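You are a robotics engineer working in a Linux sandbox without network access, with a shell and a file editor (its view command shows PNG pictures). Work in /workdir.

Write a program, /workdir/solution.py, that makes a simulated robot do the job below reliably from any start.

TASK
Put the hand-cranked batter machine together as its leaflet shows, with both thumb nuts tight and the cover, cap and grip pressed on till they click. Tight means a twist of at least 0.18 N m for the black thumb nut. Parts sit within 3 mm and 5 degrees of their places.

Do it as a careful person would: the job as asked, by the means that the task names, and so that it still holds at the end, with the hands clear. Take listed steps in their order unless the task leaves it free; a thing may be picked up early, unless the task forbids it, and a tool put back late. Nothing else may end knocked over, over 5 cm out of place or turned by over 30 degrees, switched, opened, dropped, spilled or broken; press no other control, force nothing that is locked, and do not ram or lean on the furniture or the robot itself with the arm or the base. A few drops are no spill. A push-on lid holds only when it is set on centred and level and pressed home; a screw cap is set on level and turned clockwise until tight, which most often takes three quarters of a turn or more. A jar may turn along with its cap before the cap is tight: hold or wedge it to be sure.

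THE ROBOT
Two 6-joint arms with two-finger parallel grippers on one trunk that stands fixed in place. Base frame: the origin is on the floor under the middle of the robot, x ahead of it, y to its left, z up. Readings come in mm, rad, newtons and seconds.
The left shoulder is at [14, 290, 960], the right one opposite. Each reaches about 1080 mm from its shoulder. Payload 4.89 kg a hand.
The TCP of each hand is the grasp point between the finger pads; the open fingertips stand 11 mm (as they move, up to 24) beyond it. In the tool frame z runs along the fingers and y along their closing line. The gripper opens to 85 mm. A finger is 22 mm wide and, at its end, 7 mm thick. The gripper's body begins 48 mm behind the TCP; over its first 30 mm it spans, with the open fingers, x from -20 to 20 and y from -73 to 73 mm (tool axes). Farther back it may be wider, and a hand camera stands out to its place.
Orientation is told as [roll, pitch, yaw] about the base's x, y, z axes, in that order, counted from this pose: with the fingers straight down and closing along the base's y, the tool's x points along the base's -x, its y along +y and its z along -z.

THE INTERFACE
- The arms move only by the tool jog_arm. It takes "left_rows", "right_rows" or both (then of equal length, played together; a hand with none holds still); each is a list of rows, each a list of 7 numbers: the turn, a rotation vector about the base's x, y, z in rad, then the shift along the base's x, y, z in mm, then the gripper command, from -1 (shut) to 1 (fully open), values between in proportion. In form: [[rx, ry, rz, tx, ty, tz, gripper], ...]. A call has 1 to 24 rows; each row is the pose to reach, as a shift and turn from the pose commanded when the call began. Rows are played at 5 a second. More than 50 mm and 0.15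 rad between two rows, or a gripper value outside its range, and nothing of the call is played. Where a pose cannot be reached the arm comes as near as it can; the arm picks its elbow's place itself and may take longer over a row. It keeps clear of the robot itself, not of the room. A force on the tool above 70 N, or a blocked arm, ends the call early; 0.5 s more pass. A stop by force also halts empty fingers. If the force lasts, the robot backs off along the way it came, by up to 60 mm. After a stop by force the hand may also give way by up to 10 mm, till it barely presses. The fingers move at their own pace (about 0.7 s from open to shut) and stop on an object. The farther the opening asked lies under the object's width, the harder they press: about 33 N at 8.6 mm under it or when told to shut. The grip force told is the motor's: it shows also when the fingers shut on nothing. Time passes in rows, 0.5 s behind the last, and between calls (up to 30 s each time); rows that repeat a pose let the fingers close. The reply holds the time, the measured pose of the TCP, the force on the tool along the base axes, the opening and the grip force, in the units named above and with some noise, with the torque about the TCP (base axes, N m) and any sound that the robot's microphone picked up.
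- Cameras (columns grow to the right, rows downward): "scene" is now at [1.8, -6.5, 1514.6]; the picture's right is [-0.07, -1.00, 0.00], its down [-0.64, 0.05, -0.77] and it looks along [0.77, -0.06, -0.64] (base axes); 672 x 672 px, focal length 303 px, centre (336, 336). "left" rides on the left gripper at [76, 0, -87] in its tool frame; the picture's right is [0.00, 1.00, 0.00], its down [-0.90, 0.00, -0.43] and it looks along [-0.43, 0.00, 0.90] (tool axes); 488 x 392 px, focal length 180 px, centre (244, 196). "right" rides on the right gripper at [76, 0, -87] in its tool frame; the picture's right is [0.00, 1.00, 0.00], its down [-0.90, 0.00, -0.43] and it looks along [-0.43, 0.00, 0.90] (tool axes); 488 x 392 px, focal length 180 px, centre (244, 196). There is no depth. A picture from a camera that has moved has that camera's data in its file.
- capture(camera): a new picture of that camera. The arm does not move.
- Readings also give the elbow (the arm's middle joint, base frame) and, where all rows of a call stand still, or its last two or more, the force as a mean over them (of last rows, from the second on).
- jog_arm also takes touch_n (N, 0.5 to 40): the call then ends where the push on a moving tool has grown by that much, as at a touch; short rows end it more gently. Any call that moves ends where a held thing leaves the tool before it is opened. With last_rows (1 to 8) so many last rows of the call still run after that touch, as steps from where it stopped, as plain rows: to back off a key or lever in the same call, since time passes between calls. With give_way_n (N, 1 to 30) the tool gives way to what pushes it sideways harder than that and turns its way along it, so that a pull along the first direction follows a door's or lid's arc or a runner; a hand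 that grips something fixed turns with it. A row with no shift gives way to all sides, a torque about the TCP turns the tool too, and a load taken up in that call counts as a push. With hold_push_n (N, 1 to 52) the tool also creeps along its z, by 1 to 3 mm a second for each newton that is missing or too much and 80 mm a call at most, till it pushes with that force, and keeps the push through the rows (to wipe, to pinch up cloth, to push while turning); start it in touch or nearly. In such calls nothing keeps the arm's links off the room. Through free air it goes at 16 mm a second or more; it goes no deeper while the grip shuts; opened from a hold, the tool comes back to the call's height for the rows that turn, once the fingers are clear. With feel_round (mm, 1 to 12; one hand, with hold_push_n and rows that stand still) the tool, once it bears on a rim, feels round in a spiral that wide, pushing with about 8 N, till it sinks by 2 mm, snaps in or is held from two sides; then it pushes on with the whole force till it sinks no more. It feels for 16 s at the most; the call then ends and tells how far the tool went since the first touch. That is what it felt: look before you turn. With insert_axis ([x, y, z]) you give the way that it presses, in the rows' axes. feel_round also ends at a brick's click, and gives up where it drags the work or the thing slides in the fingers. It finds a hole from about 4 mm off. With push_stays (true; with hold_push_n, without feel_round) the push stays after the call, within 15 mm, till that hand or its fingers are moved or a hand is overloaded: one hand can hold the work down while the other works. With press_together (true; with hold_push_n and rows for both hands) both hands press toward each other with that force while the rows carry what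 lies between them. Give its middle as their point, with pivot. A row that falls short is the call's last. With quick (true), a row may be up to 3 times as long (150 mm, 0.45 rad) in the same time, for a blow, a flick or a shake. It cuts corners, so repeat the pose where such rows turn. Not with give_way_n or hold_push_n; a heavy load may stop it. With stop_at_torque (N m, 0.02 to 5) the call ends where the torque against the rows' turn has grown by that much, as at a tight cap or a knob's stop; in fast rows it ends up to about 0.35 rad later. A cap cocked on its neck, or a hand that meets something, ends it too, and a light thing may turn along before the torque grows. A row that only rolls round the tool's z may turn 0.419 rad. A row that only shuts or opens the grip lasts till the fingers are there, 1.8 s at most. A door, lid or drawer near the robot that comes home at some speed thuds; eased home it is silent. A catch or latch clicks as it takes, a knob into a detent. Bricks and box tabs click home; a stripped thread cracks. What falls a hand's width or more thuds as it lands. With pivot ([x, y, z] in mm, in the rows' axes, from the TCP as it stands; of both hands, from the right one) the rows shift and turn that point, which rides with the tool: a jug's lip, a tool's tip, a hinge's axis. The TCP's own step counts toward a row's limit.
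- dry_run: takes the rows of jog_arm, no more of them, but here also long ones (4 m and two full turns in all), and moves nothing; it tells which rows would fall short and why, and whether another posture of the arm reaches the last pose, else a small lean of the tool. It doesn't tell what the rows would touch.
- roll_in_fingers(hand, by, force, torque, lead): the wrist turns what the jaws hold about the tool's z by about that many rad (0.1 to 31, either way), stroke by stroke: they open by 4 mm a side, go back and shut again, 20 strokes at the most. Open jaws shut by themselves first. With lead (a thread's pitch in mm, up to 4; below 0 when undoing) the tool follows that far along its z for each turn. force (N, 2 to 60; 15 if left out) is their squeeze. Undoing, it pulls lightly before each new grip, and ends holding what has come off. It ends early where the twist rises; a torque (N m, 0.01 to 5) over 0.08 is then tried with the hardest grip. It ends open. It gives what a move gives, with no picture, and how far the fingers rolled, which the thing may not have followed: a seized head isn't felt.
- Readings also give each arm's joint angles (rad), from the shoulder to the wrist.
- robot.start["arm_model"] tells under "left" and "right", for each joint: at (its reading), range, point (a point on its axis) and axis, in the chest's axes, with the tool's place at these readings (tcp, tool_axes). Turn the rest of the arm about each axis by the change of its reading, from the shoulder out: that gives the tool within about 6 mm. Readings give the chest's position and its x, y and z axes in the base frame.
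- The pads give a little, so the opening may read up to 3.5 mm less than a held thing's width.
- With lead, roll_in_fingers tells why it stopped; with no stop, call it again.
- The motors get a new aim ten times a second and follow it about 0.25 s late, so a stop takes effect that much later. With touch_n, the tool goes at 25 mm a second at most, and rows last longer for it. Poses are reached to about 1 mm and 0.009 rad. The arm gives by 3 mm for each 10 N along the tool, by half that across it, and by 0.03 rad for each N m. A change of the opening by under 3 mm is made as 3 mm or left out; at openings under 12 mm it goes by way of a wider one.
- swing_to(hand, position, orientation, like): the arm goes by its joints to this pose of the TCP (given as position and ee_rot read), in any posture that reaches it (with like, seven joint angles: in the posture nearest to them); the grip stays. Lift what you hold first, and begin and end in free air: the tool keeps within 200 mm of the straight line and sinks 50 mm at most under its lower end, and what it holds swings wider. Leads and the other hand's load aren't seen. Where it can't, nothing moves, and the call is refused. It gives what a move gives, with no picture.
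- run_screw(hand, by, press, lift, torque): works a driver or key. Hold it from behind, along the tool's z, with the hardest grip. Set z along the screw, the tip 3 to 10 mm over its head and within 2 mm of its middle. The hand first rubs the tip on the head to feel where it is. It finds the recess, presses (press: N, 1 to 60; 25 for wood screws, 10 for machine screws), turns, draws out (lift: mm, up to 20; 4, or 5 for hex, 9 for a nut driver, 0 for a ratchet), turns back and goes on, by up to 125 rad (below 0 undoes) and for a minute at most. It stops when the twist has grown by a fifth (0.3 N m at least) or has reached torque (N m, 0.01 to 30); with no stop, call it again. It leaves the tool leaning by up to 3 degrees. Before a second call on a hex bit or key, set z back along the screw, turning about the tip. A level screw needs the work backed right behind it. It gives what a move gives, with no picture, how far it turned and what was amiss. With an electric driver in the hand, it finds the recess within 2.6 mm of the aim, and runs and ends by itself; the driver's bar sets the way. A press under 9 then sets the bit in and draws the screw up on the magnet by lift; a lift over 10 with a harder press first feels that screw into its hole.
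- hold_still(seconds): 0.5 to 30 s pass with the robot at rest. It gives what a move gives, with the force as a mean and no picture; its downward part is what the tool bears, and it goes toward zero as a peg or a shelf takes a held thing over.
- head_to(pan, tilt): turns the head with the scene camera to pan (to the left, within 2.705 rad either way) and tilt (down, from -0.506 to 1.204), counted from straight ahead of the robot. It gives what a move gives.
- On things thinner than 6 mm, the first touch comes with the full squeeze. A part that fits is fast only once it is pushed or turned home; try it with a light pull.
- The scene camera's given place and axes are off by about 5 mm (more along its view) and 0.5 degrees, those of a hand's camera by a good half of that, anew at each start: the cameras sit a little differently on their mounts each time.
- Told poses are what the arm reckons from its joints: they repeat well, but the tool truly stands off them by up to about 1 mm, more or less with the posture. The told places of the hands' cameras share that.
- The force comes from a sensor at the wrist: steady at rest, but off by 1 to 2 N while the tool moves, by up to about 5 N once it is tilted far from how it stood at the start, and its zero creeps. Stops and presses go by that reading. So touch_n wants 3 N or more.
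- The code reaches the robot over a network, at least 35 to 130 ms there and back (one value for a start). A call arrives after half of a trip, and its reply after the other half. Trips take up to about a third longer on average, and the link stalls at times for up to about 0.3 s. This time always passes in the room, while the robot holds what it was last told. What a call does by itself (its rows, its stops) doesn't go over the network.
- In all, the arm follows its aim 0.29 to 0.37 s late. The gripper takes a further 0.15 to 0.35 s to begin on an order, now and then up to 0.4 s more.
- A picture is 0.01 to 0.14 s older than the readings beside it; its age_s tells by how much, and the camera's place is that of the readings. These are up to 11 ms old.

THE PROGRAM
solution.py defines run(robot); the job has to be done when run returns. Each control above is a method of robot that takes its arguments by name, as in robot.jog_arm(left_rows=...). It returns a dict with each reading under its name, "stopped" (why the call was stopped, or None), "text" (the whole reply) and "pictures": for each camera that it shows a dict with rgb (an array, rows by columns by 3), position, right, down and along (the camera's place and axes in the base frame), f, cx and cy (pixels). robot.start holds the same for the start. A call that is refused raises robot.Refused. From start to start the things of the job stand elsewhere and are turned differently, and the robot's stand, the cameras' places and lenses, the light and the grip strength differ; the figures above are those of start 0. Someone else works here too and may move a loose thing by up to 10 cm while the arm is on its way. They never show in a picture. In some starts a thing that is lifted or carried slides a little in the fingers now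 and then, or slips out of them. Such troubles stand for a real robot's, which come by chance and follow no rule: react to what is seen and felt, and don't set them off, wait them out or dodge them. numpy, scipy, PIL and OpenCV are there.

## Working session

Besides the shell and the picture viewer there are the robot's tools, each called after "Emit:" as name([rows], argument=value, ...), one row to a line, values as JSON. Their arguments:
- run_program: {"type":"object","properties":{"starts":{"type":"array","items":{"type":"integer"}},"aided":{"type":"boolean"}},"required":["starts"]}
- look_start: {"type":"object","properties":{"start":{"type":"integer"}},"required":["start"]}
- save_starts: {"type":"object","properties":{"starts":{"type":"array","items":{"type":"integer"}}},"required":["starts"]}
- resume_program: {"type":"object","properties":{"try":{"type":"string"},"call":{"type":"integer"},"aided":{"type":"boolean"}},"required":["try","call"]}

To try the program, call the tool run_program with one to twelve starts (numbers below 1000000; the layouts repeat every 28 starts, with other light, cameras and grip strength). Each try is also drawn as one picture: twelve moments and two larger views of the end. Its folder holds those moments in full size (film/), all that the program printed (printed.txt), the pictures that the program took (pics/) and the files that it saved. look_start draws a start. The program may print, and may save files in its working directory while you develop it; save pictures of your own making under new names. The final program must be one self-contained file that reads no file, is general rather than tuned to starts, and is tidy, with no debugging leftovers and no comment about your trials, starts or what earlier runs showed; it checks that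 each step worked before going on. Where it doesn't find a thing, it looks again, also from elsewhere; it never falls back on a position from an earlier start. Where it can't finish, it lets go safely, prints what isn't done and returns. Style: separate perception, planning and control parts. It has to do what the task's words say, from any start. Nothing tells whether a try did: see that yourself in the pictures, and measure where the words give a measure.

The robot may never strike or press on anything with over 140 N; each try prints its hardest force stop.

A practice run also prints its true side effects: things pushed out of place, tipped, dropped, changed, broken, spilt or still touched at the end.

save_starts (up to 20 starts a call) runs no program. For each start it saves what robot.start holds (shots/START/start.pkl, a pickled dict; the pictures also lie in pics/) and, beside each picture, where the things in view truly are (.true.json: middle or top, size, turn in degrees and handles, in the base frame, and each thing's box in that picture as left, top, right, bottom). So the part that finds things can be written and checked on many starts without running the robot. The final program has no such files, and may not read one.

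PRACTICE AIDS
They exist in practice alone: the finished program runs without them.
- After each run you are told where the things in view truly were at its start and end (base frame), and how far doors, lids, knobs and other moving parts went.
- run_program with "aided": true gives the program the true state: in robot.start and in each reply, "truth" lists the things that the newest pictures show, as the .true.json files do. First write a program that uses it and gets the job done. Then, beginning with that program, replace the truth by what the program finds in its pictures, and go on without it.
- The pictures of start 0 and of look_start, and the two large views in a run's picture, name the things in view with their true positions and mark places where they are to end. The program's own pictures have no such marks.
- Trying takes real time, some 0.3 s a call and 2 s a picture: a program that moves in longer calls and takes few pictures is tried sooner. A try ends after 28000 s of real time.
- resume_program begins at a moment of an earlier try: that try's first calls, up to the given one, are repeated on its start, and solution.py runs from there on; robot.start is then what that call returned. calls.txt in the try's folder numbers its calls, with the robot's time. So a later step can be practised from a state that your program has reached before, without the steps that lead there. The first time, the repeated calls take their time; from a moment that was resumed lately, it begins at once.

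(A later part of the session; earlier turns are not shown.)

View /workdir/w/m0.png

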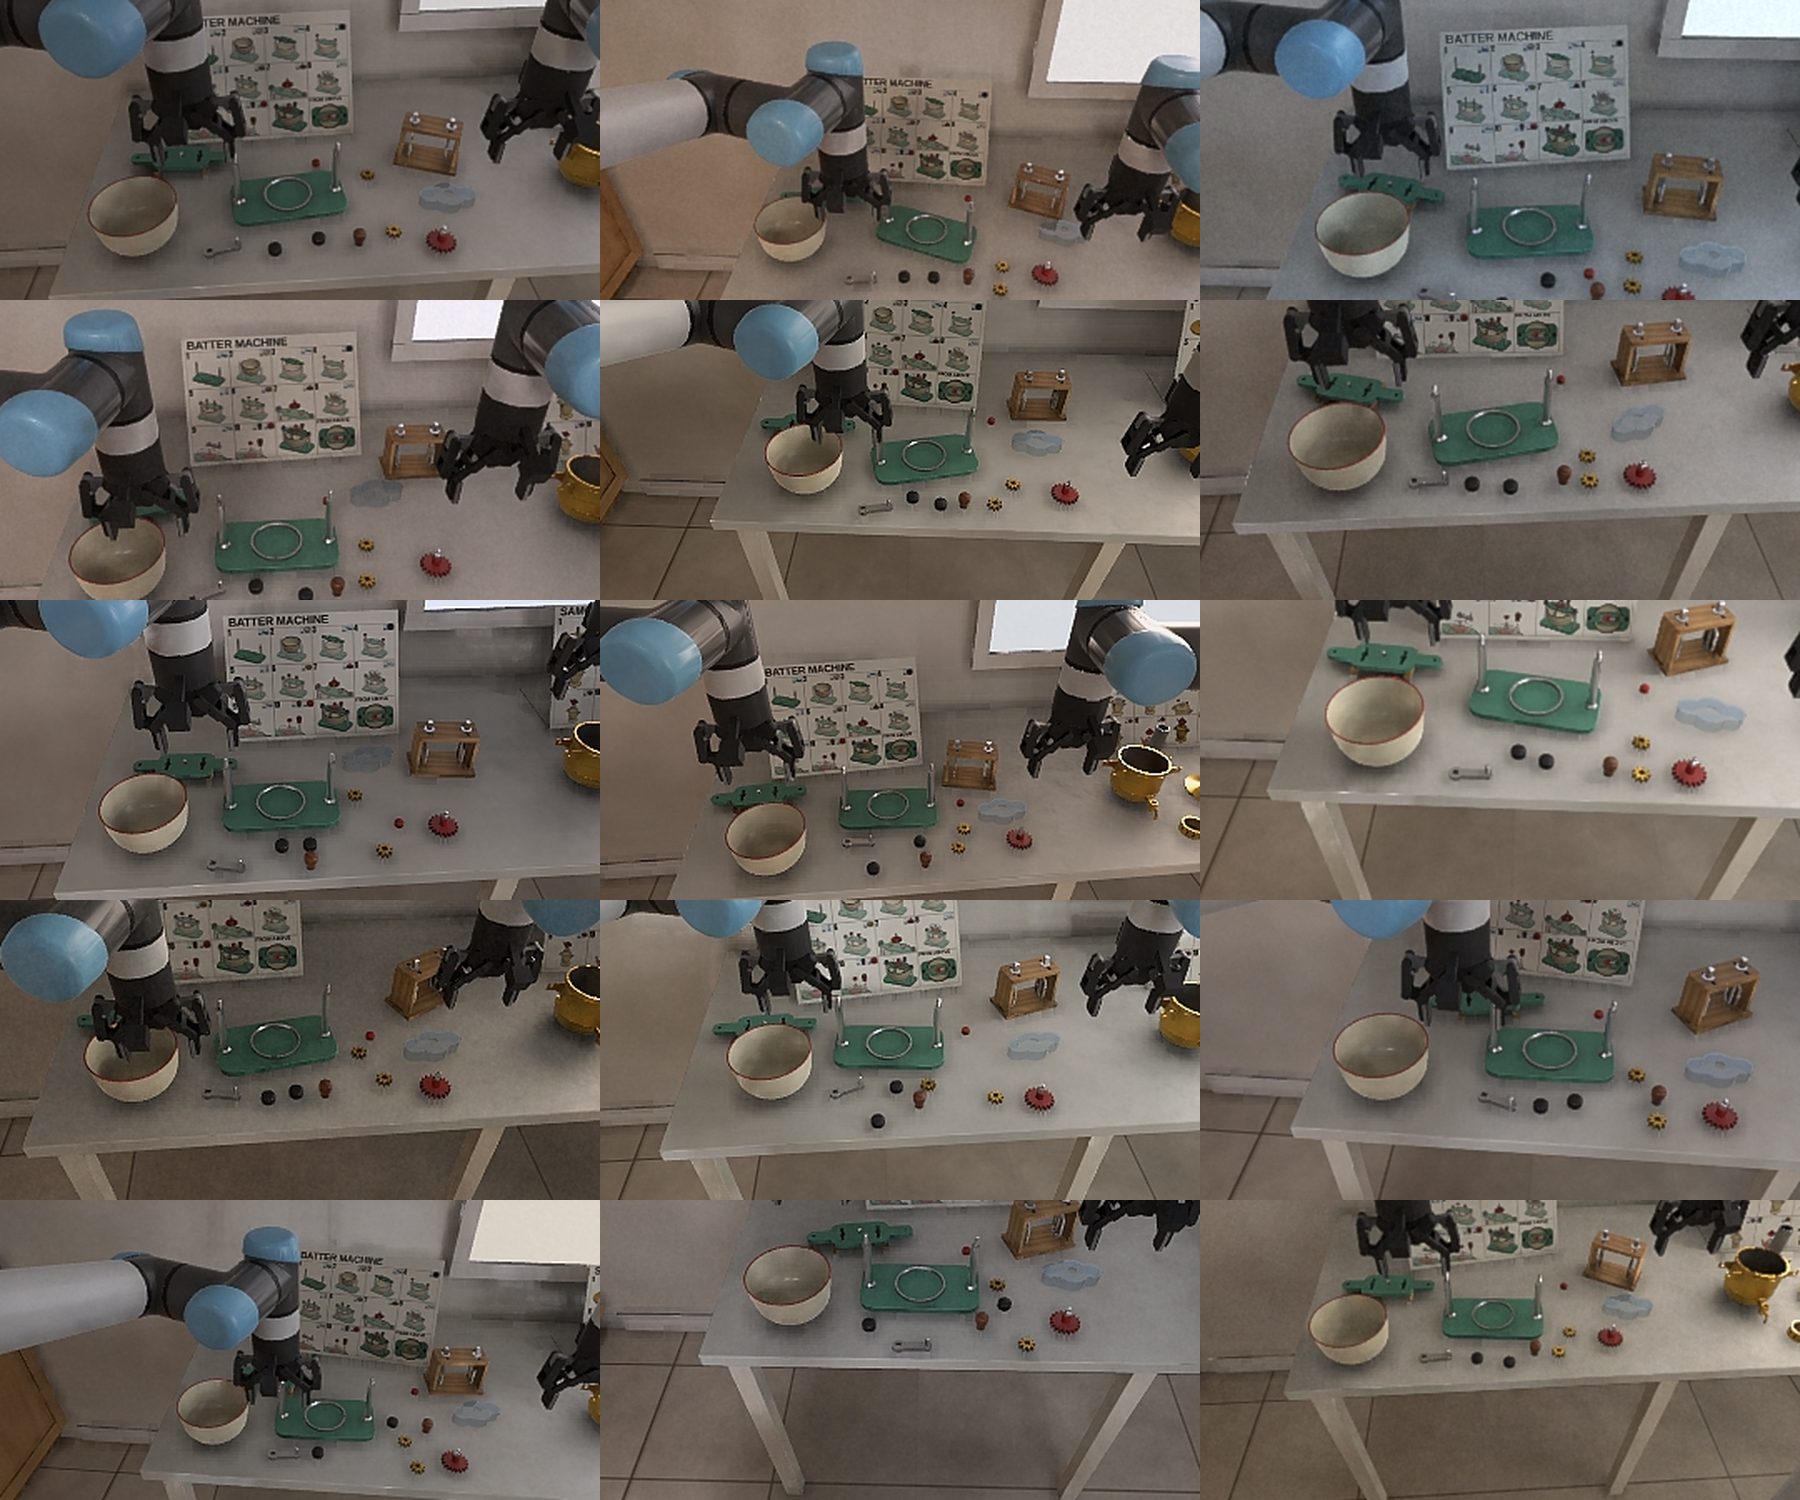

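View /workdir/w/m1.png

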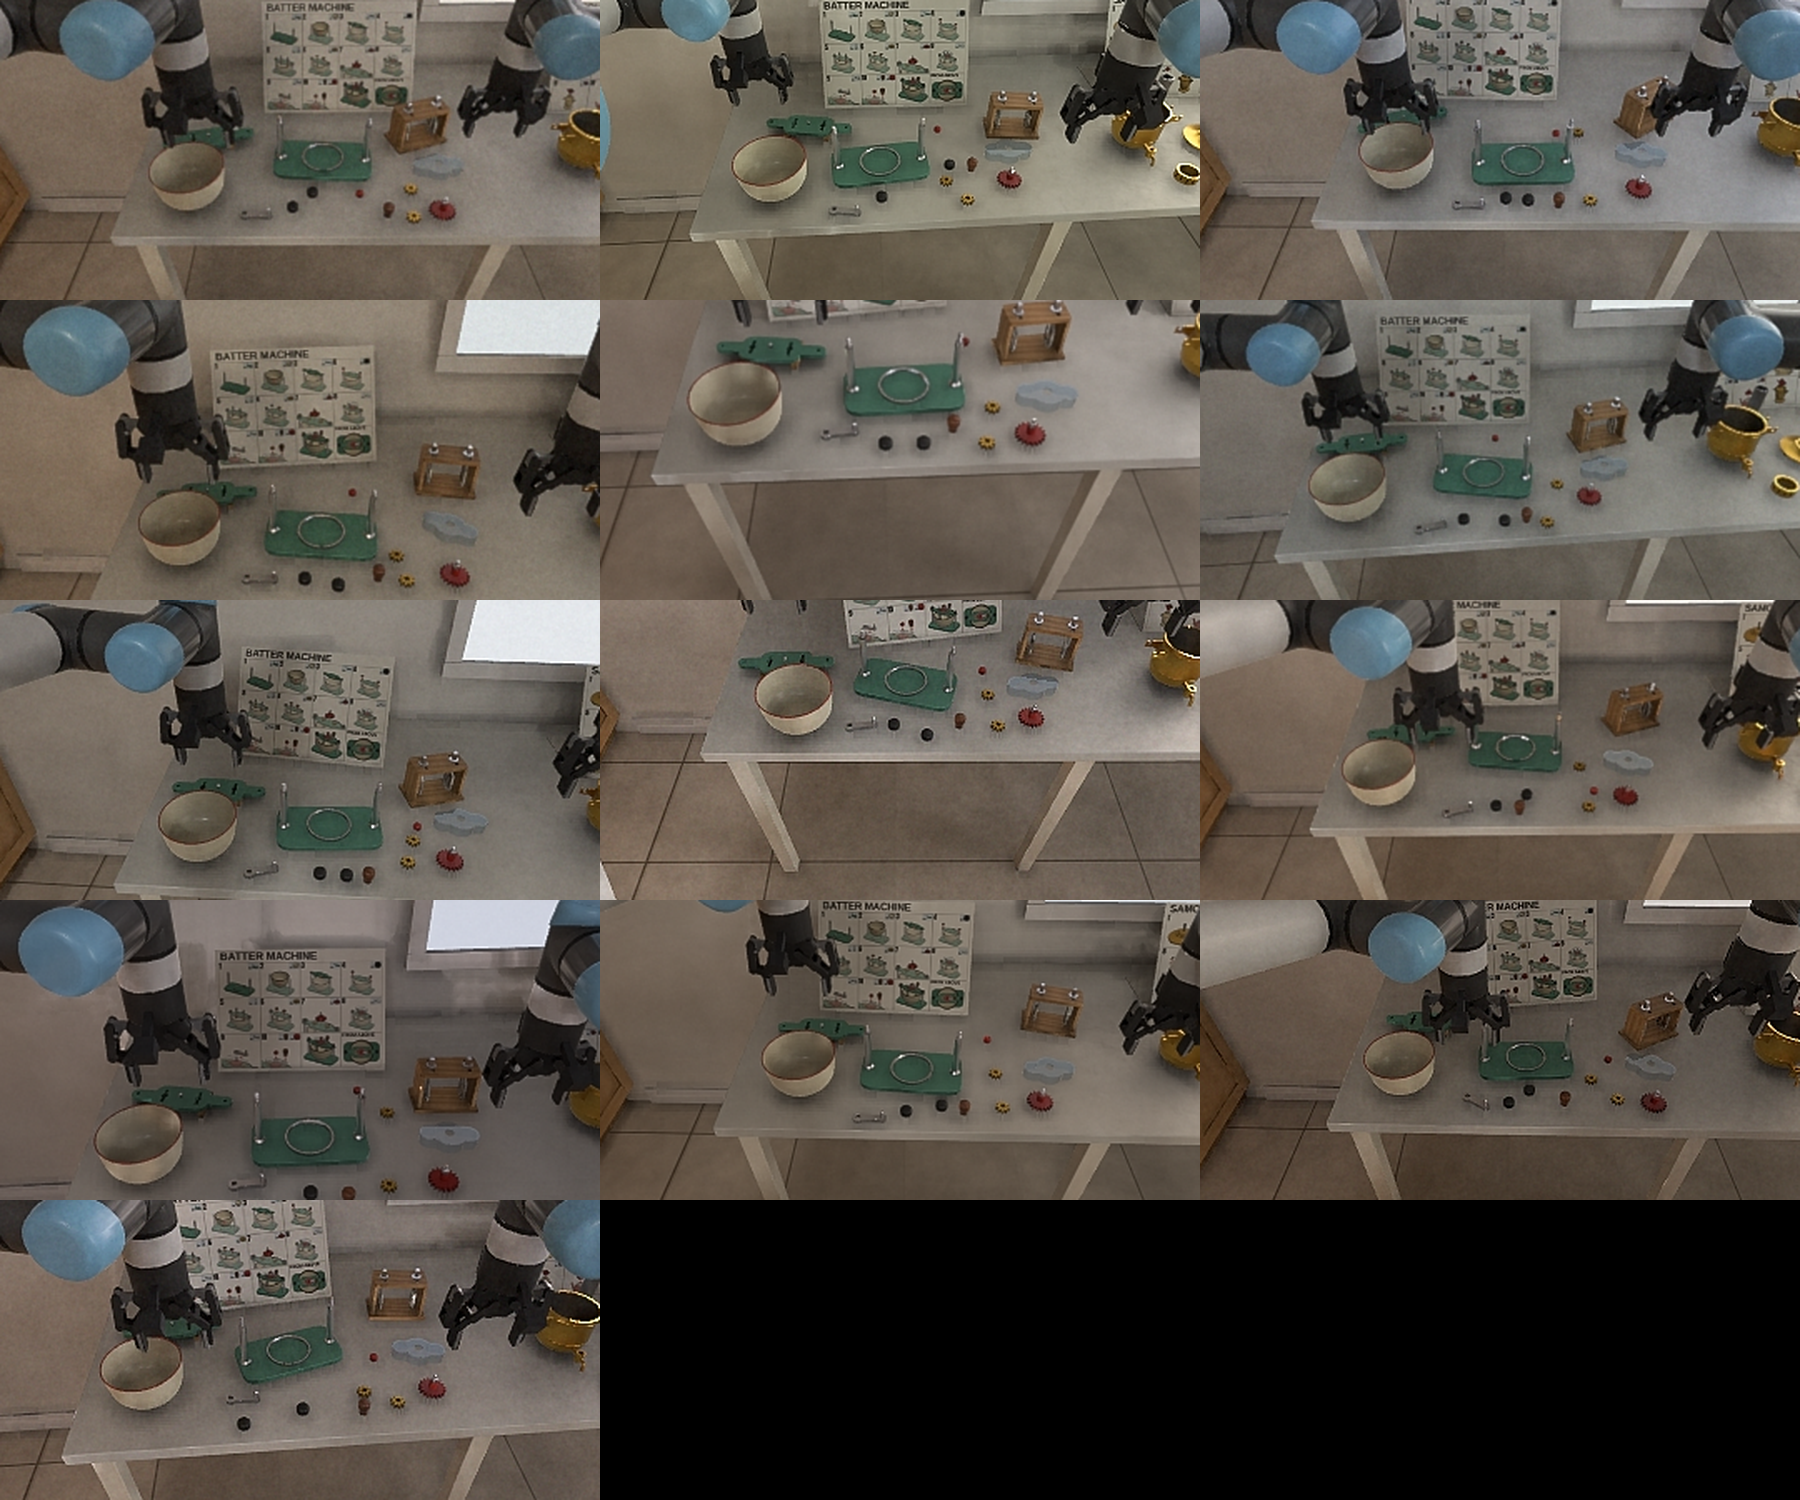

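```bash
cd /workdir; cat > w/lib0.py <<'EOF'
import numpy as np, pickle, time
from scipy.spatial.transform import Rotation as Rot
R0=np.diag([-1.,1,-1])
def rpy(r=0,p=0,y=0): return Rot.from_euler('xyz',[r,p,y]).as_matrix()@R0
class Arm:
    def __init__(s,robot,side):
        s.r=robot;s.side=side;s.last=robot.start
        s.sync(); s.g=robot.start[side+'_width']/42.5-1
    def sync(s):
        s.p=np.array(s.last[s.side+'_position'],float); s.R=rpy(*s.last[s.side+'_ee_rot'])
    def move(s,p=None,R=None,w=None,step=40,astep=.14,hold=0,show=False,**kw):
        p=s.p if p is None else np.array(p,float); R=s.R if R is None else R
        if w is not None: s.g=float(np.clip(w/42.5-1,-1,1))
        rv=Rot.from_matrix(R@s.R.T).as_rotvec(); d=p-s.p
        n=int(max(1,np.ceil(np.linalg.norm(d)/step),np.ceil(np.linalg.norm(rv)/astep)))
        fr=[(i+1)/n for i in range(n)]+[1]*hold; f0=0
        while fr:
            ch,fr=fr[:24],fr[24:]
            rows=[[*map(float,rv*(f-f0)),*map(float,d*(f-f0)),s.g] for f in ch]; f0=ch[-1]
            s.last=s.r.jog_arm(**{s.side+'_rows':rows},**kw)
            if show: print(s.last['text'])
            if s.last['stopped']:
                print('STOP',s.last['stopped']); s.sync(); return s.last
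        s.p=p;s.R=R
        e=np.array(s.last[s.side+'_position'])-p
        if np.linalg.norm(e)>2: print('off',e)
        return s.last
    def snap(s,name):
        r=s.r.capture(camera=s.side)
        pickle.dump(r,open(name+'.pkl','wb')); return r
EOF
cat w/lib0.py > solution.py; cat >> solution.py <<'EOF'
def run(robot):
    L=Arm(robot,'left');Rr=Arm(robot,'right')
    print([a for a in dir(robot) if not a.startswith('_')])
    r=L.move([550,200,1080],show=True); print(r.keys(), r['pictures'].keys())
    r=L.snap('a0'); print(r['text']); print(r.get('truth'))
    n=np.array([.84,0,-.54]); up=np.array([.54,0,.84]); b=np.array([1032,0,740.])
    R=rpy(0,-1.0,0)
    L.move([800,100,1100],R,show=True)
    L.snap('lf_all')
    for i,h in enumerate((310,230,150)):
        for j,y in enumerate((130,30,-70,-160)):
            p=b+up*h-n*50; p[1]=y
            L.move(p,R); L.snap(f'lf{i}{j}')
    print(L.last['text'])
    L.move([800,100,1100],R,show=True)
EOF
```

```text
(no output)
```

Emit:
run_program(starts=[0], aided=true)

```text
start 0: the program ran to its end; ended at 26 s after 29 calls; force stops 0; side effects: none; picture: runs/003_start0/film.png
truly, at the start (base frame, mm): batter machine stand middle [790.0, -27.0, 813.0], turned -84.0 degrees; enamel batter bowl middle [708.0, 271.0, 786.0], turned -113.0 degrees; gear bridge middle [933.0, 213.0, 762.0], turned -92.0 degrees; paddle beater middle [917.0, -322.0, 809.0], turned -112.0 degrees; small gear middle [679.0, -235.0, 746.0], turned -64.0 degrees; paddle beater middle [887.0, -397.0, 809.0], turned -112.0 degrees; small gear middle [853.0, -212.0, 746.0], turned -83.0 degrees; large gear middle [645.0, -322.0, 764.0], turned -113.0 degrees; crank arm middle [658.0, 107.0, 755.0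], turned -77.0 degrees; black thumb nut middle [649.0, 5.0, 748.0], turned -107.0 degrees; black thumb nut middle [670.0, -82.0, 748.0], turned -91.0 degrees; gear cover middle [758.0, -367.0, 754.0], turned -90.0 degrees; wooden crank grip middle [658.0, -161.0, 758.0], turned -108.0 degrees
truly, at the end (base frame, mm): batter machine stand middle [790.0, -27.0, 813.0], turned -84.0 degrees; enamel batter bowl middle [708.0, 271.0, 786.0], turned -113.0 degrees; gear bridge middle [933.0, 213.0, 762.0], turned -92.0 degrees; paddle beater middle [917.0, -322.0, 809.0], turned -112.0 degrees; small gear middle [679.0, -235.0, 746.0], turned -64.0 degrees; paddle beater middle [887.0, -397.0, 809.0], turned -112.0 degrees; small gear middle [853.0, -212.0, 746.0], turned -83.0 degrees; large gear middle [645.0, -322.0, 764.0], turned -113.0 degrees; crank arm middle [658.0, 107.0, 755.0], turned -77.0 degrees; black thumb nut middle [649.0, 5.0, 748.0], turned -107.0 degrees; black thumb nut middle [670.0, -82.0, 748.0], turned -91.0 degrees; gear cover middle [758.0, -367.0, 754.0], turned -90.0 degrees; wooden crank grip middle [658.0, -161.0, 758.0], turned -108.0 degrees
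t_joint angles: [0.323, 0.51, 0.0, 1.546, 3.03, 1.843, 0.182]
left_elbow: [254.0, 347.9, 1331.0]
right_position: [529.5, -358.5, 1062.8]
right_ee_rot: [0.0, 0.0, 0.0]
right_force: [-0.4, 0.0, -0.3]
right_wrist_torque: [0.0, -0.05, 0.02]
right_width: 85.0
right_finger_force: 0.0
right_joint angles: [-0.157, -0.07, 0.0, 1.843, 1.773, 1.571, -0.157]
right_elbow: [32.0, -408.1, 1384.1]
left joints allow a turn about the tool's z of: [3.142, -2.793]
chest position: [-0.1, -0.2, 960.1]
chest axes: [[1.0, -0.0001, -0.0001], [0.0001, 1.0, 0.0001], [0.0001, -0.0001, 1.0]]
head pan, tilt: [-0.075, 0.691]
off [-73.2  -5.2  13.8]
off [-74.6  90.9  14.1]
off [-75.9 186.8  14.2]
off [-77.4 273.3  13.8]
off [-77.5 273.6  13.5]
off [-76.7 272.7  13.3]
off [-76.9 272.9  13.2]
off [-77.1 273.   13.1]
off [-77.3 273.1  13.1]
off [-76.9 272.4  12.9]
off [-76.9 273.2  13.9]
off [-76.7 272.5  13.3]
time_s: 23.1
left_position: [994.3, 112.5, 906.3]
left_ee_rot: [-0.002, -1.002, -0.002]
left_force: [0.6, 0.8, 0.5]
left_wrist_torque: [-0.09, 0.12, -0.16]
left_width: 85.0
left_finger_force: 0.1
left_joint angles: [0.227, 1.124, 0.0, 0.955, 3.068, 1.759, 0.124]
left_elbow: [432.0, 326.9, 1144.0]
right_position: [529.6, -358.7, 1062.4]
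right_ee_rot: [0.0, 0.0, 0.0]
right_force: [-0.5, -0.2, -0.7]
right_wrist_torque: [0.03, -0.04, 0.01]
right_width: 85.0
right_finger_force: 0.0
right_joint angles: [-0.157, -0.07, 0.0, 1.845, 1.773, 1.571, -0.157]
right_elbow: [32.0, -408.1, 1384.1]
left joints allow a turn about the tool's z of: [3.142, -2.793]
chest position: [-0.2, -0.1, 960.1]
chest axes: [[1.0, -0.0001, 0.0], [0.0001, 1.0, 0.0], [0.0, 0.0, 1.0]]
head pan, tilt: [-0.075, 0.691]
time_s: 26.1
left_position: [723.1, 373.2, 1113.3]
left_ee_rot: [-0.005, -1.003, 0.0]
left_force: [1.0, 0.4, 0.8]
left_wrist_torque: [-0.04, 0.15, -0.1]
left_width: 85.0
left_finger_force: 0.0
left_joint angles: [-0.195, 0.148, 0.0, 2.021, 3.164, 1.4, -0.106]
left_elbow: [123.0, 425.1, 1380.0]
right_position: [529.8, -358.2, 1062.5]
right_ee_rot: [0.0, 0.002, 0.0]
right_force: [-0.7, 0.0, -1.3]
right_wrist_torque: [0.01, -0.09, 0.02]
right_width: 85.0
right_finger_force: 0.0
right_joint angles: [-0.157, -0.07, 0.0, 1.843, 1.773, 1.571, -0.157]
right_elbow: [32.0, -408.1, 1384.1]
left joints allow a turn about the tool's z of: [2.967, -3.142]
chest position: [-0.2, 0.0, 960.1]
chest axes: [[1.0, 0.0001, 0.0], [-0.0001, 1.0, -0.0001], [0.0, 0.0001, 1.0]]
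head pan, tilt: [-0.075, 0.691]
off [-76.9 273.2  13.3]
```

```bash
cd /workdir; ls runs/003_start0 runs/003_start0/pics; cat runs/003_start0/calls.txt | cut -c1-300; head -70 runs/003_start0/printed.txt | cut -c1-1500
```

```text
runs/003_start0:
a0.pkl
calls.txt
film
film.png
lf00.pkl
lf01.pkl
lf02.pkl
lf03.pkl
lf10.pkl
lf11.pkl
lf12.pkl
lf13.pkl
lf20.pkl
lf21.pkl
lf22.pkl
lf23.pkl
lf_all.pkl
pics
printed.txt
solution.py

runs/003_start0/pics:
000_left.json
000_left.png
000_right.json
000_right.png
000_scene.json
000_scene.png
002_left.json
002_left.png
004_left.json
004_left.png
007_left.json
007_left.png
009_left.json
009_left.png
011_left.json
011_left.png
013_left.json
013_left.png
016_left.json
016_left.png
018_left.json
018_left.png
020_left.json
020_left.png
022_left.json
022_left.png
025_left.json
025_left.png
027_left.json
027_left.png
029_left.json
029_left.png
031_left.json
031_left.png
1 1.3 s jog_arm
2 1.4 s capture
3 3.7 s jog_arm
4 3.8 s capture
5 6.4 s jog_arm
6 6.5 s capture
7 7.5 s jog_arm
8 7.5 s capture
9 8.4 s jog_arm
10 8.5 s capture
11 9.5 s jog_arm
12 9.5 s capture
13 12.1 s jog_arm
14 12.2 s capture
15 13.5 s jog_arm
16 13.6 s capture
17 14.9 s jog_arm
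18 15.0 s capture
19 16.3 s jog_arm
20 16.4 s capture
21 18.9 s jog_arm
22 18.9 s capture
23 20.3 s jog_arm
24 20.4 s capture
25 21.7 s jog_arm
26 21.8 s capture
27 23.1 s jog_arm
28 23.2 s capture
29 26.1 s jog_arm
['Refused', 'start']
time_s: 1.3
left_position: [549.4, 200.1, 1079.8]
left_ee_rot: [-0.004, 0.0, 0.0]
left_force: [0.5, 0.1, 0.0]
left_wrist_torque: [0.0, 0.06, 0.01]
left_width: 85.0
left_finger_force: 0.0
left_joint angles: [0.168, 0.077, 0.0, 1.653, 1.73, 1.567, 0.168]
left_elbow: [91.1, 408.1, 1384.0]
right_position: [529.6, -358.2, 1062.8]
right_ee_rot: [0.0, 0.0, 0.0]
right_force: [0.5, 0.4, 0.0]
right_wrist_torque: [-0.06, 0.05, 0.01]
right_width: 85.0
right_finger_force: 0.1
right_joint angles: [-0.157, -0.07, 0.0, 1.843, 1.773, 1.571, -0.157]
right_elbow: [32.0, -408.1, 1384.1]
left joints allow a turn about the tool's z of: [3.142, -2.793]
chest position: [-0.1, -0.1, 960.1]
chest axes: [[1.0, 0.0001, -0.0001], [-0.0001, 1.0, 0.0], [0.0001, 0.0, 1.0]]
head pan, tilt: [-0.075, 0.691]
dict_keys(['stopped', 'text', 'time_s', 'left_position', 'left_ee_rot', 'left_force', 'left_wrist_torque', 'left_width', 'left_finger_force', 'left_joint angles', 'left_elbow', 'right_position', 'right_ee_rot', 'right_force', 'right_wrist_torque', 'right_width', 'right_finger_force', 'right_joint angles', 'right_elbow', "left joints allow a turn about the tool's z of", 'chest position', 'chest axes', 'head pan, tilt', 'truth', 'pictures']) dict_keys([])
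taken
[{'name': 'batter machine stand', 'centre': [790.0, -27.0, 813.0], 'size': [244.0, 132.0, 146.0], 'yaw': -84.0, 'tilt': 0, 'foot_top_z': [740.0, 886.0]}, {'name': 'enamel batter bowl', 'centre': [708.0, 271.0, 786.0], 'size': [162.0, 162.0, 92.0], 'yaw': -113.0, 'tilt': 0, 'foot_top_z': [740.0, 832.0]}, {'name': 'gear bridge', 'centre': [933.0, 213.0, 762.0], 'size': [240.0, 74.0, 21.0], 'yaw': -92.0, 'tilt': 0, 'foot_top_z': [752.0, 773.0]}, {'name': 'paddle beater', 'centre': [917.0, -322.0, 809.0], 'size': [22.0, 40.0, 115.0], 'yaw': -112.0, 'tilt': 0, 'foot_top_z': [752.0, 867.0]}, {'name': 'small gear', 'centre': [679.0, -235.0, 746.0], 'size': [31.0, 32.0, 12.0], 'yaw': -64.0, 'tilt': 0, 'foot_top_z': [740.0, 752.0]}, {'name': 'paddle beater', 'centre': [887.0, -397.0, 809.0], 'size': [22.0, 40.0, 115.0], 'yaw': -112.0, 'tilt': 0, 'foot_top_z': [752.0, 867.0]}, {'name': 'small gear', 'centre': [853.0, -212.0, 746.0], 'size': [31.0, 32.0, 12.0], 'yaw': -83.0, 'tilt': 0, 'foot_top_z': [740.0, 752.0]}, {'name': 'large gear', 'centre': [645.0, -322.0, 764.0], 'size': [59.0, 58.0, 49.0], 'yaw': -113.0, 'tilt': 0, 'foot_top_z': [740.0, 789.0]}, {'name': 'crank arm', 'centre': [658.0, 107.0, 755.0], 'size': [75.0, 24.0, 30.0], 'yaw': -77.0, 'tilt': 0, 'foot_top_z': [740.0, 770.0]}, {'name': 'black thumb nut', 'centre': [649.0, 5.0, 748.0], 'size': [28.0, 28.0, 17.0], 'yaw': -107.0, 'tilt': 0, 'foot_top_z': [740.0, 757.0]}, {'name': 'black thumb nut', 'centre': [670.0, -82.0, 7
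time_s: 3.7
left_position: [799.7, 99.8, 1099.9]
left_ee_rot: [-0.002, -0.999, 0.006]
left_force: [0.6, 0.5, 0.5]
left_wrist_torque: [-0.07, 0.1, -0.12]
left_width: 85.0
left_finger_force: 0.0
left_joint angles: [0.323, 0.51, 0.0, 1.546, 3.03, 1.843, 0.182]
left_elbow: [254.0, 347.9, 1331.0]
right_position: [529.5, -358.5, 1062.8]
right_ee_rot: [0.0, 0.0, 0.0]
right_force: [-0.4, 0.0, -0.3]
right_wrist_torque: [0.0, -0.05, 0.02]
right_width: 85.0
right_finger_force: 0.0
right_joint angles: [-0.157, -0.07, 0.0, 1.843, 1.773, 1.571, -0.157]
right_elbow: [32.0, -408.1, 1384.1]
left joints allow a turn about the tool's z of: [3.142, -2.793]
chest position: [-0.1, -0.2, 960.1]
chest axes: [[1.0, -0.0001, -0.0001], [0.0001, 1.0, 0.0001], [0.0001, -0.0001, 1.0]]
head pan, tilt: [-0.075, 0.691]
off [-73.2  -5.2  13.8]
off [-74.6  90.9  14.1]
off [-75.9 186.8  14.2]
off [-77.4 273.3  13.8]
off [-77.5 273.6  13.5]
off [-76.7 272.7  13.3]
off [-76.9 272.9  13.2]
off [-77.1 273.   13.1]
off [-77.3 273.1  13.1]
off [-76.9 272.4  12.9]
off [-76.9 273.2  13.9]
off [-76.7 272.5  13.3]
time_s: 23.1
left_position: [994.3, 112.5, 906.3]
left_ee_rot: [-0.002, -1.002, -0.002]
left_force: [0.6, 0.8, 0.5]
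left_wrist_torque: [-0.09, 0.12, -0.16]
left_width: 85.0
left_finger_force: 0.1
left_joint angles: [0.227, 1.124, 0.0, 0.955, 3.068, 1.759, 0.124]
left_elbow: [432.0, 326.9, 1144.0]
right_position: [529.6, -358.7, 1062.4]
right_ee_rot: [0.0, 0.0, 0.0]
right_force: [-0.5, -0.2, -0.7]
```

View /workdir/runs/003_start0/film.png

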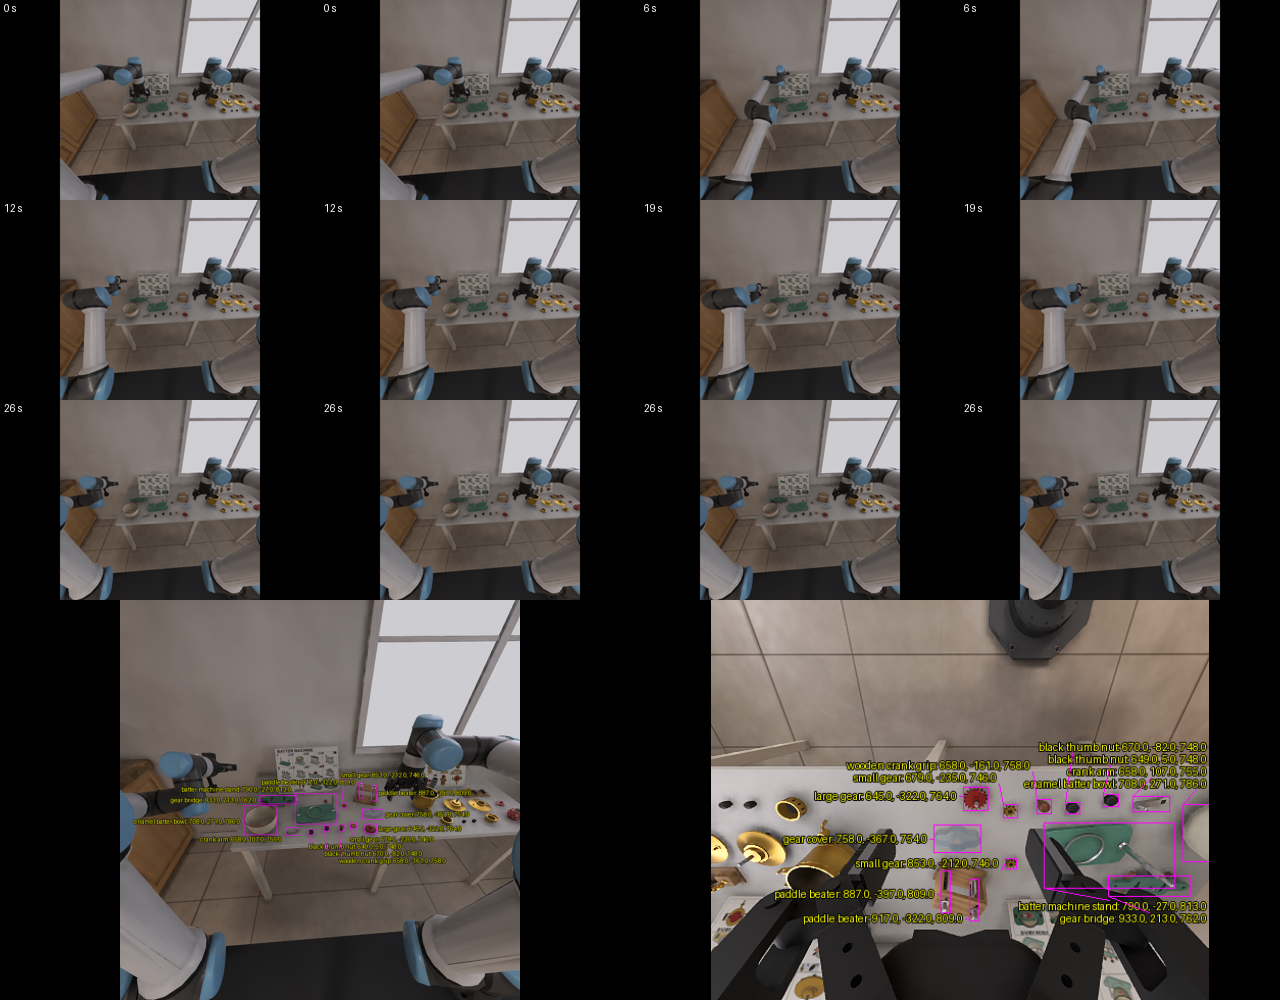

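```bash
cd /workdir; cat > w/show.py <<'EOF'
import sys,pickle,numpy as np
from PIL import Image,ImageDraw
def load(f):
    if f.endswith('.png'): return np.array(Image.open(f).convert('RGB'))
    d=pickle.load(open(f,'rb'))
    if 'pictures' in d: d=list(d['pictures'].values())[0]
    return d['rgb']
def sheet(files,out,scale=2,cols=2,rot=True,crop=None):
    ims=[]
    for f in files:
        im=Image.fromarray(load(f))
        if crop: im=im.crop(crop)
        if rot: im=im.rotate(180)
        im=im.resize((int(im.width*scale),int(im.height*scale)),Image.LANCZOS)
        ImageDraw.Draw(im).text((3,3),f[-32:],fill=(255,255,0)); ims.append(im)
    w=max(i.width for i in ims);h=max(i.height for i in ims)
    M=Image.new('RGB',(w*min(cols,len(ims)),h*((len(ims)+cols-1)//cols)))
    for i,im in enumerate(ims): M.paste(im,((i%cols)*w,(i//cols)*h))
    M.save(out)
if __name__=='__main__':
    import argparse
    a=argparse.ArgumentParser();a.add_argument('f',nargs='+');a.add_argument('-s',type=float,default=2);a.add_argument('-c',type=int,default=2);a.add_argument('-n',action='store_true');a.add_argument('-o',default='w/a.png');a.add_argument('--crop',type=int,nargs=4)
    a=a.parse_args(); sheet(a.f,a.o,a.s,a.c,not a.n,a.crop)
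EOF
python3 w/show.py runs/003_start0/lf{_all,00,01,03}.pkl; python3 -c "
import pickle
for n in ['00','01','02','03','10','13']:
    d=pickle.load(open(f'runs/003_start0/lf{n}.pkl','rb'));print(d.keys(), d['pictures']['left']['position'])"
```

```text
dict_keys(['stopped', 'text', 'taken', 'truth', 'pictures']) [ 970.3  125.1 1023.9]
dict_keys(['stopped', 'text', 'taken', 'truth', 'pictures']) [ 969.1  120.9 1023.3]
dict_keys(['stopped', 'text', 'taken', 'truth', 'pictures']) [ 967.5  117.2 1023.2]
dict_keys(['stopped', 'text', 'taken', 'truth', 'pictures']) [ 966.3  113.5 1023.3]
dict_keys(['stopped', 'text', 'taken', 'truth', 'pictures']) [922.9 404.  955.4]
dict_keys(['stopped', 'text', 'taken', 'truth', 'pictures']) [923.  113.1 955.3]
```

View /workdir/w/a.png

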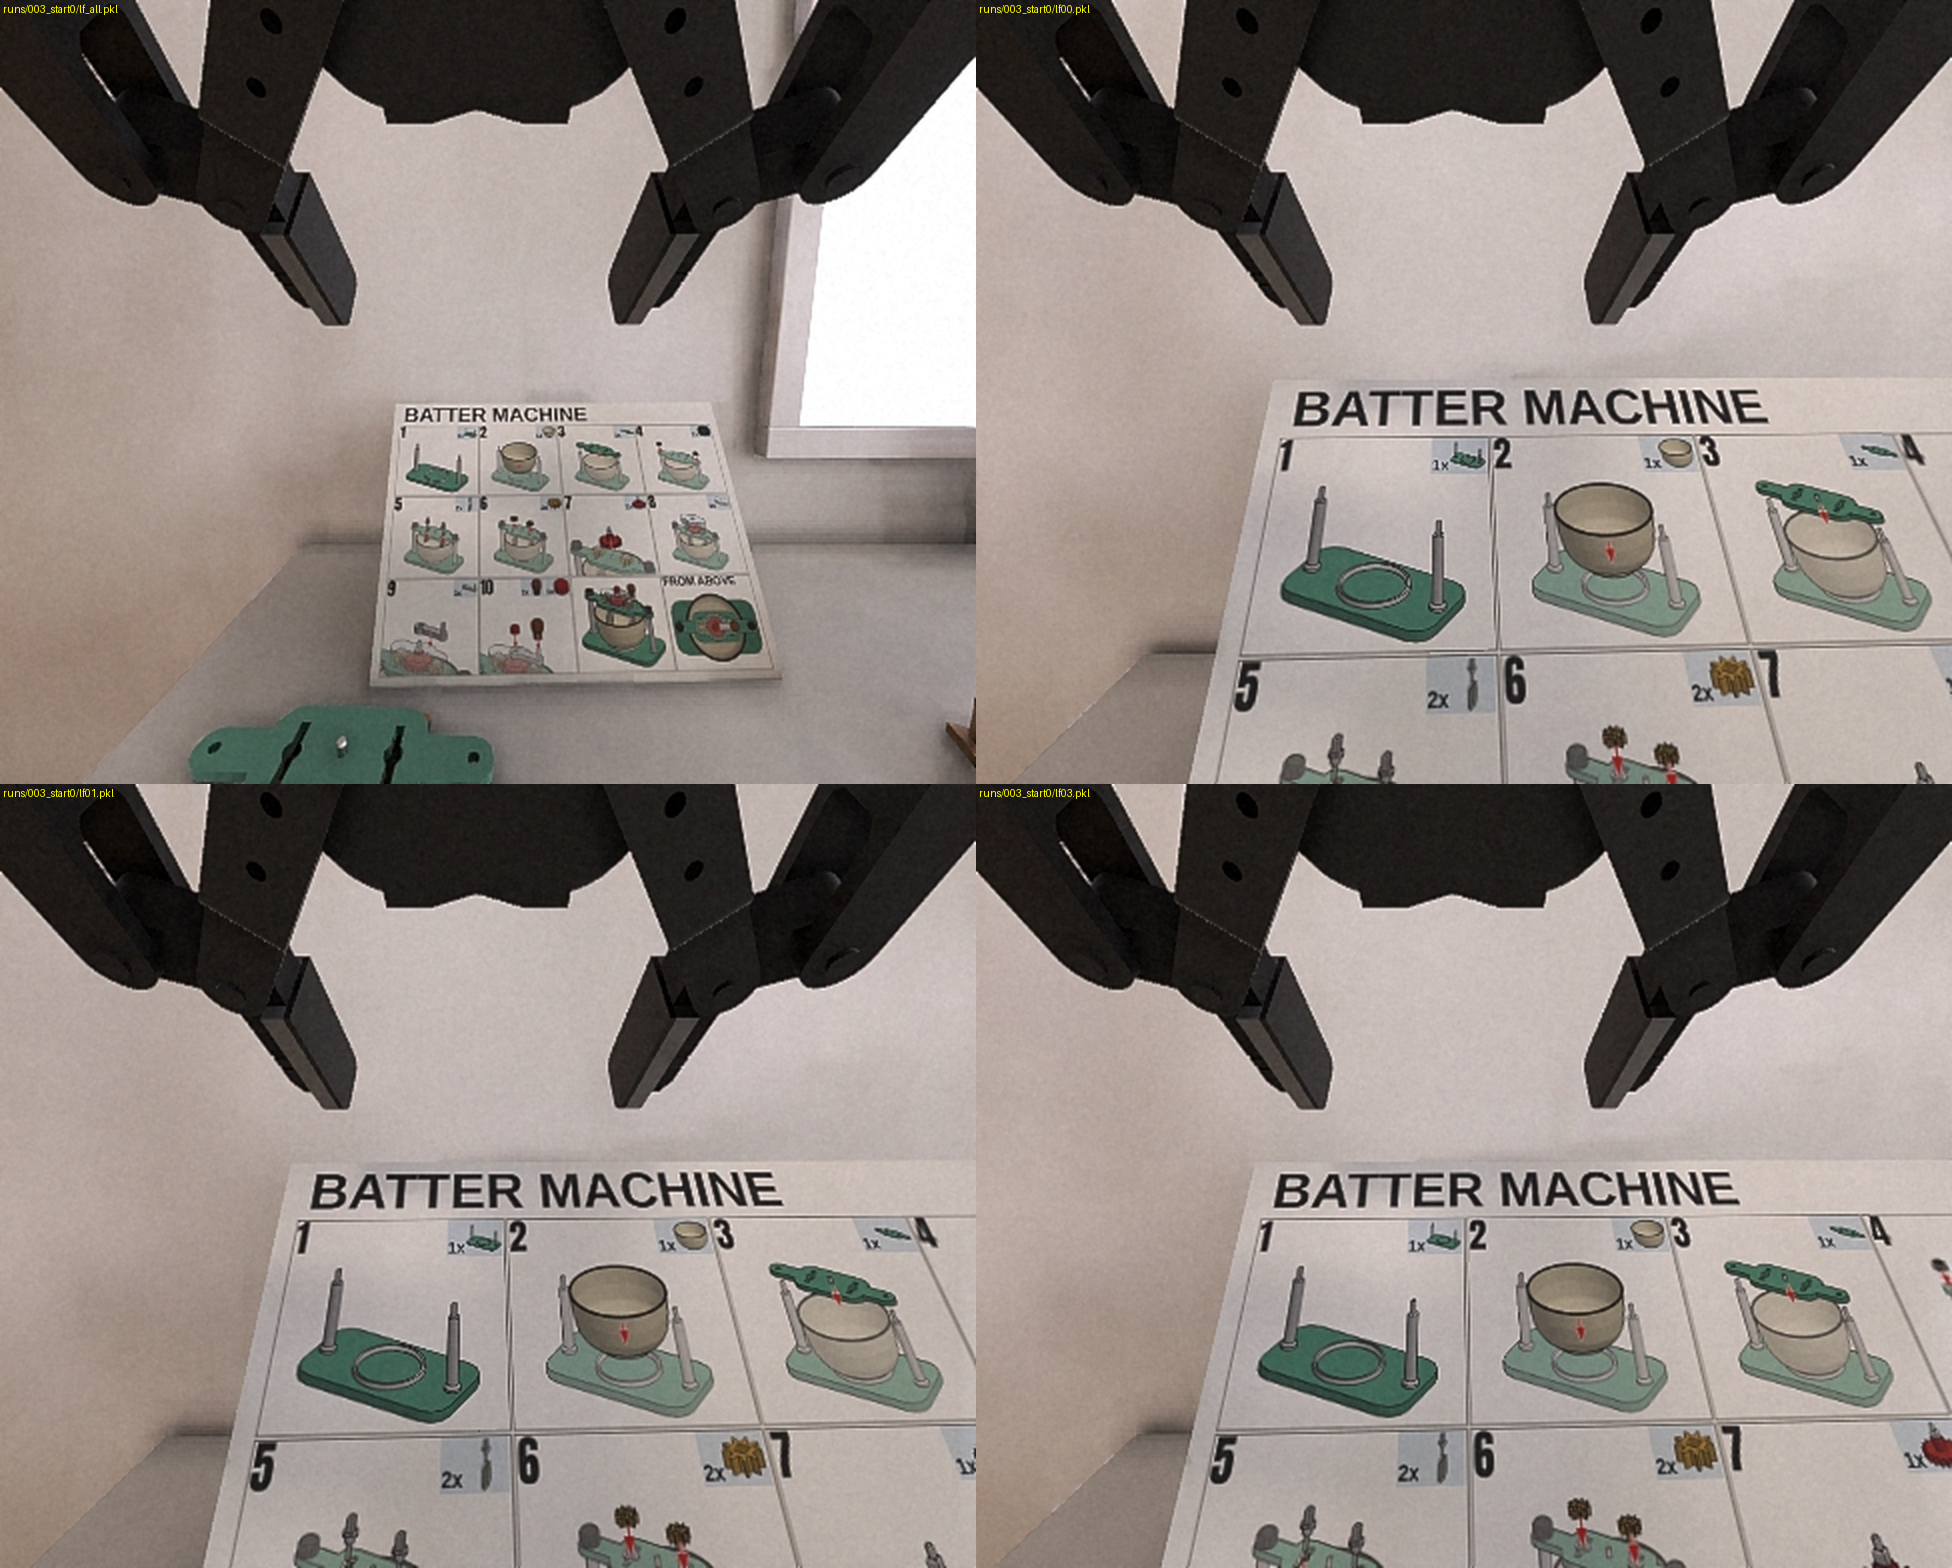

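```bash
cd /workdir; cat >> w/lib0.py <<'EOF'
def stretch(side,p,R):
    sg=1 if side=='left' else -1
    z=R[:,2]; W=np.array(p)-242*z-np.array([60,420*sg,960.])
    d=np.hypot(W[0],W[1]); a=np.arctan2(W[1],W[0])+sg*np.arcsin(134/d)
    l=np.array([-np.sin(a),np.cos(a),0]); ax=np.cross(z,l); ax/=np.linalg.norm(ax)
    return np.linalg.norm(W+sg*134*l-100*ax)
CAM=np.array([76,0,-87.])
EOF
sed -i "s/        if np.linalg.norm(e)>2: print('off',e)/        if np.linalg.norm(e)>4: print('off',e); s.sync()/" w/lib0.py
cat > w/t1.py <<'EOF'
import sys; sys.path.insert(0,'w')
from lib0 import *
import cv2
def ray(c,u,v): 
    d=c['along']+c['right']*(u-c['cx'])/c['f']+c['down']*(v-c['cy'])/c['f']; return d/np.linalg.norm(d)
def tri(obs):
    A=np.zeros((3,3));b=np.zeros(3)
    for c,u,v in obs:
        d=ray(c,u,v);M=np.eye(3)-np.outer(d,d);A+=M;b+=M@c['position']
    return np.linalg.solve(A,b)
ld=lambda n:pickle.load(open(f'runs/003_start0/{n}.pkl','rb'))['pictures']['left']
a=ld('lf_all');b=ld('lf00');s=pickle.load(open('shots/0/start.pkl','rb'))['pictures']['scene']
print(tri([(a,488-395/2,392-403/2),(b,488-(1274-976)/2,392-380/2)]))
print(tri([(a,488-783/2,392-679/2),(s,367.6,320)]))
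print(tri([(a,488-716/2,392-402/2),(s,365.6,246)]))
print(stretch('left',[1084.5,125,1040.8],rpy(0,-1,0)),stretch('left',[550.3,106.3,1071.4],R0),np.hypot(466.5,353.3))
import json
for s in range(28):
    T=json.load(open(f'shots/{s}/pics/000_scene.true.json'))['things']+json.load(open(f'shots/{s}/pics/000_left.true.json'))['things']
    g=lambda n:[t for t in T if t['name']==n]
    st=g('batter machine stand')[0];c=np.array(st['centre'][:2]);y=np.radians(st['yaw']);u=np.array([np.cos(y),np.sin(y)])
    print(s,'L bridge %d'%stretch('left',[*g('gear bridge')[0]['centre'][:2],780],R0),'L stand %d'%stretch('left',[*c,930],R0),'Lpost %d'%stretch('left',[*(c-105*u),920],R0),'R stand %d %d'%(stretch('right',[*c,930],R0),stretch('right',[*(c-40*u),1000],R0)),'R Lpost %d'%stretch('right',[*(c-105*u),920],R0),'beater',[ (int(stretch('right',[*t['centre'][:2],870],R0)),int(stretch('right',[*t['centre'][:2],980],R0))) for t in g('paddle beater')[:2]], 'cap',[int(stretch('right',[*t['centre'][:2],790],R0)) for t in g('red hub cap')[:1]])
EOF
python3 w/t1.py
```

```text
[1159.09075225  224.55083277 1006.77694817]
[1033.402176   -217.95360048  733.66185741]
[1180.71974017 -215.61227847 1006.87085552]
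817.2414641357188 585.1929933622753 585.1864147431996
0 L bridge 789 L stand 774 Lpost 714 R stand 748 786 R Lpost 790 beater [(767, 796), (732, 762)] cap []
1 L bridge 756 L stand 777 Lpost 760 R stand 746 797 R Lpost 822 beater [(788, 817), (752, 781)] cap [806]
2 L bridge 757 L stand 789 Lpost 729 R stand 751 789 R Lpost 793 beater [(752, 782), (737, 767)] cap [583]
3 L bridge 738 L stand 745 Lpost 693 R stand 720 763 R Lpost 773 beater [(847, 873), (842, 868)] cap [763]
4 L bridge 721 L stand 761 Lpost 689 R stand 732 766 R Lpost 762 beater [(829, 856), (823, 850)] cap [782]
5 L bridge 750 L stand 758 Lpost 691 R stand 723 760 R Lpost 760 beater [(791, 820), (797, 825)] cap [786]
6 L bridge 757 L stand 739 Lpost 689 R stand 737 780 R Lpost 792 beater [(730, 760), (720, 751)] cap [554]
7 L bridge 721 L stand 801 Lpost 751 R stand 751 792 R Lpost 802 beater [(782, 810), (751, 781)] cap [665]
8 L bridge 754 L stand 791 Lpost 757 R stand 758 804 R Lpost 821 beater [(794, 823), (816, 844)] cap [702]
9 L bridge 726 L stand 778 Lpost 713 R stand 746 782 R Lpost 782 beater [(751, 780), (784, 813)] cap [660]
10 L bridge 752 L stand 801 Lpost 760 R stand 778 820 R Lpost 834 beater [(805, 833), (824, 851)] cap [729]
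11 L bridge 812 L stand 765 Lpost 712 R stand 744 785 R Lpost 794 beater [(772, 801), (804, 832)] cap [796]
12 L bridge 776 L stand 730 Lpost 678 R stand 742 784 R Lpost 795 beater [(775, 804), (773, 802)] cap [737]
13 L bridge 796 L stand 734 Lpost 686 R stand 732 776 R Lpost 788 beater [(771, 800), (782, 810)] cap [770]
14 L bridge 747 L stand 761 Lpost 715 R stand 720 765 R Lpost 778 beater [(789, 817), (743, 773)] cap [729]
15 L bridge 732 L stand 799 Lpost 751 R stand 752 794 R Lpost 805 beater [(743, 773), (758, 788)] cap [588]
16 L bridge 776 L stand 739 Lpost 680 R stand 730 770 R Lpost 776 beater [(734, 764), (723, 753)] cap [756]
17 L bridge 743 L stand 747 Lpost 688 R stand 700 742 R Lpost 748 beater [(740, 770), (782, 811)] cap [739]
18 L bridge 733 L stand 752 Lpost 703 R stand 721 765 R Lpost 777 beater [(798, 827), (783, 812)] cap []
19 L bridge 748 L stand 768 Lpost 710 R stand 721 762 R Lpost 768 beater [(741, 771), (740, 770)] cap []
20 L bridge 755 L stand 766 Lpost 731 R stand 727 775 R Lpost 793 beater [(742, 772), (756, 785)] cap [817]
21 L bridge 714 L stand 748 Lpost 688 R stand 722 762 R Lpost 768 beater [(756, 786), (766, 795)] cap [633]
22 L bridge 699 L stand 772 Lpost 747 R stand 741 791 R Lpost 813 beater [(749, 779), (728, 758)] cap [691]
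23 L bridge 741 L stand 811 Lpost 770 R stand 761 805 R Lpost 819 beater [(777, 806), (801, 829)] cap [535]
24 L bridge 773 L stand 776 Lpost 721 R stand 722 763 R Lpost 771 beater [(742, 772), (735, 765)] cap [803]
25 L bridge 751 L stand 735 Lpost 690 R stand 720 766 R Lpost 779 beater [(805, 833), (785, 814)] cap [734]
26 L bridge 779 L stand 777 Lpost 720 R stand 738 778 R Lpost 783 beater [(733, 764), (768, 797)] cap [644]
27 L bridge 782 L stand 808 Lpost 733 R stand 770 800 R Lpost 792 beater [(833, 860), (817, 845)] cap [649]
```

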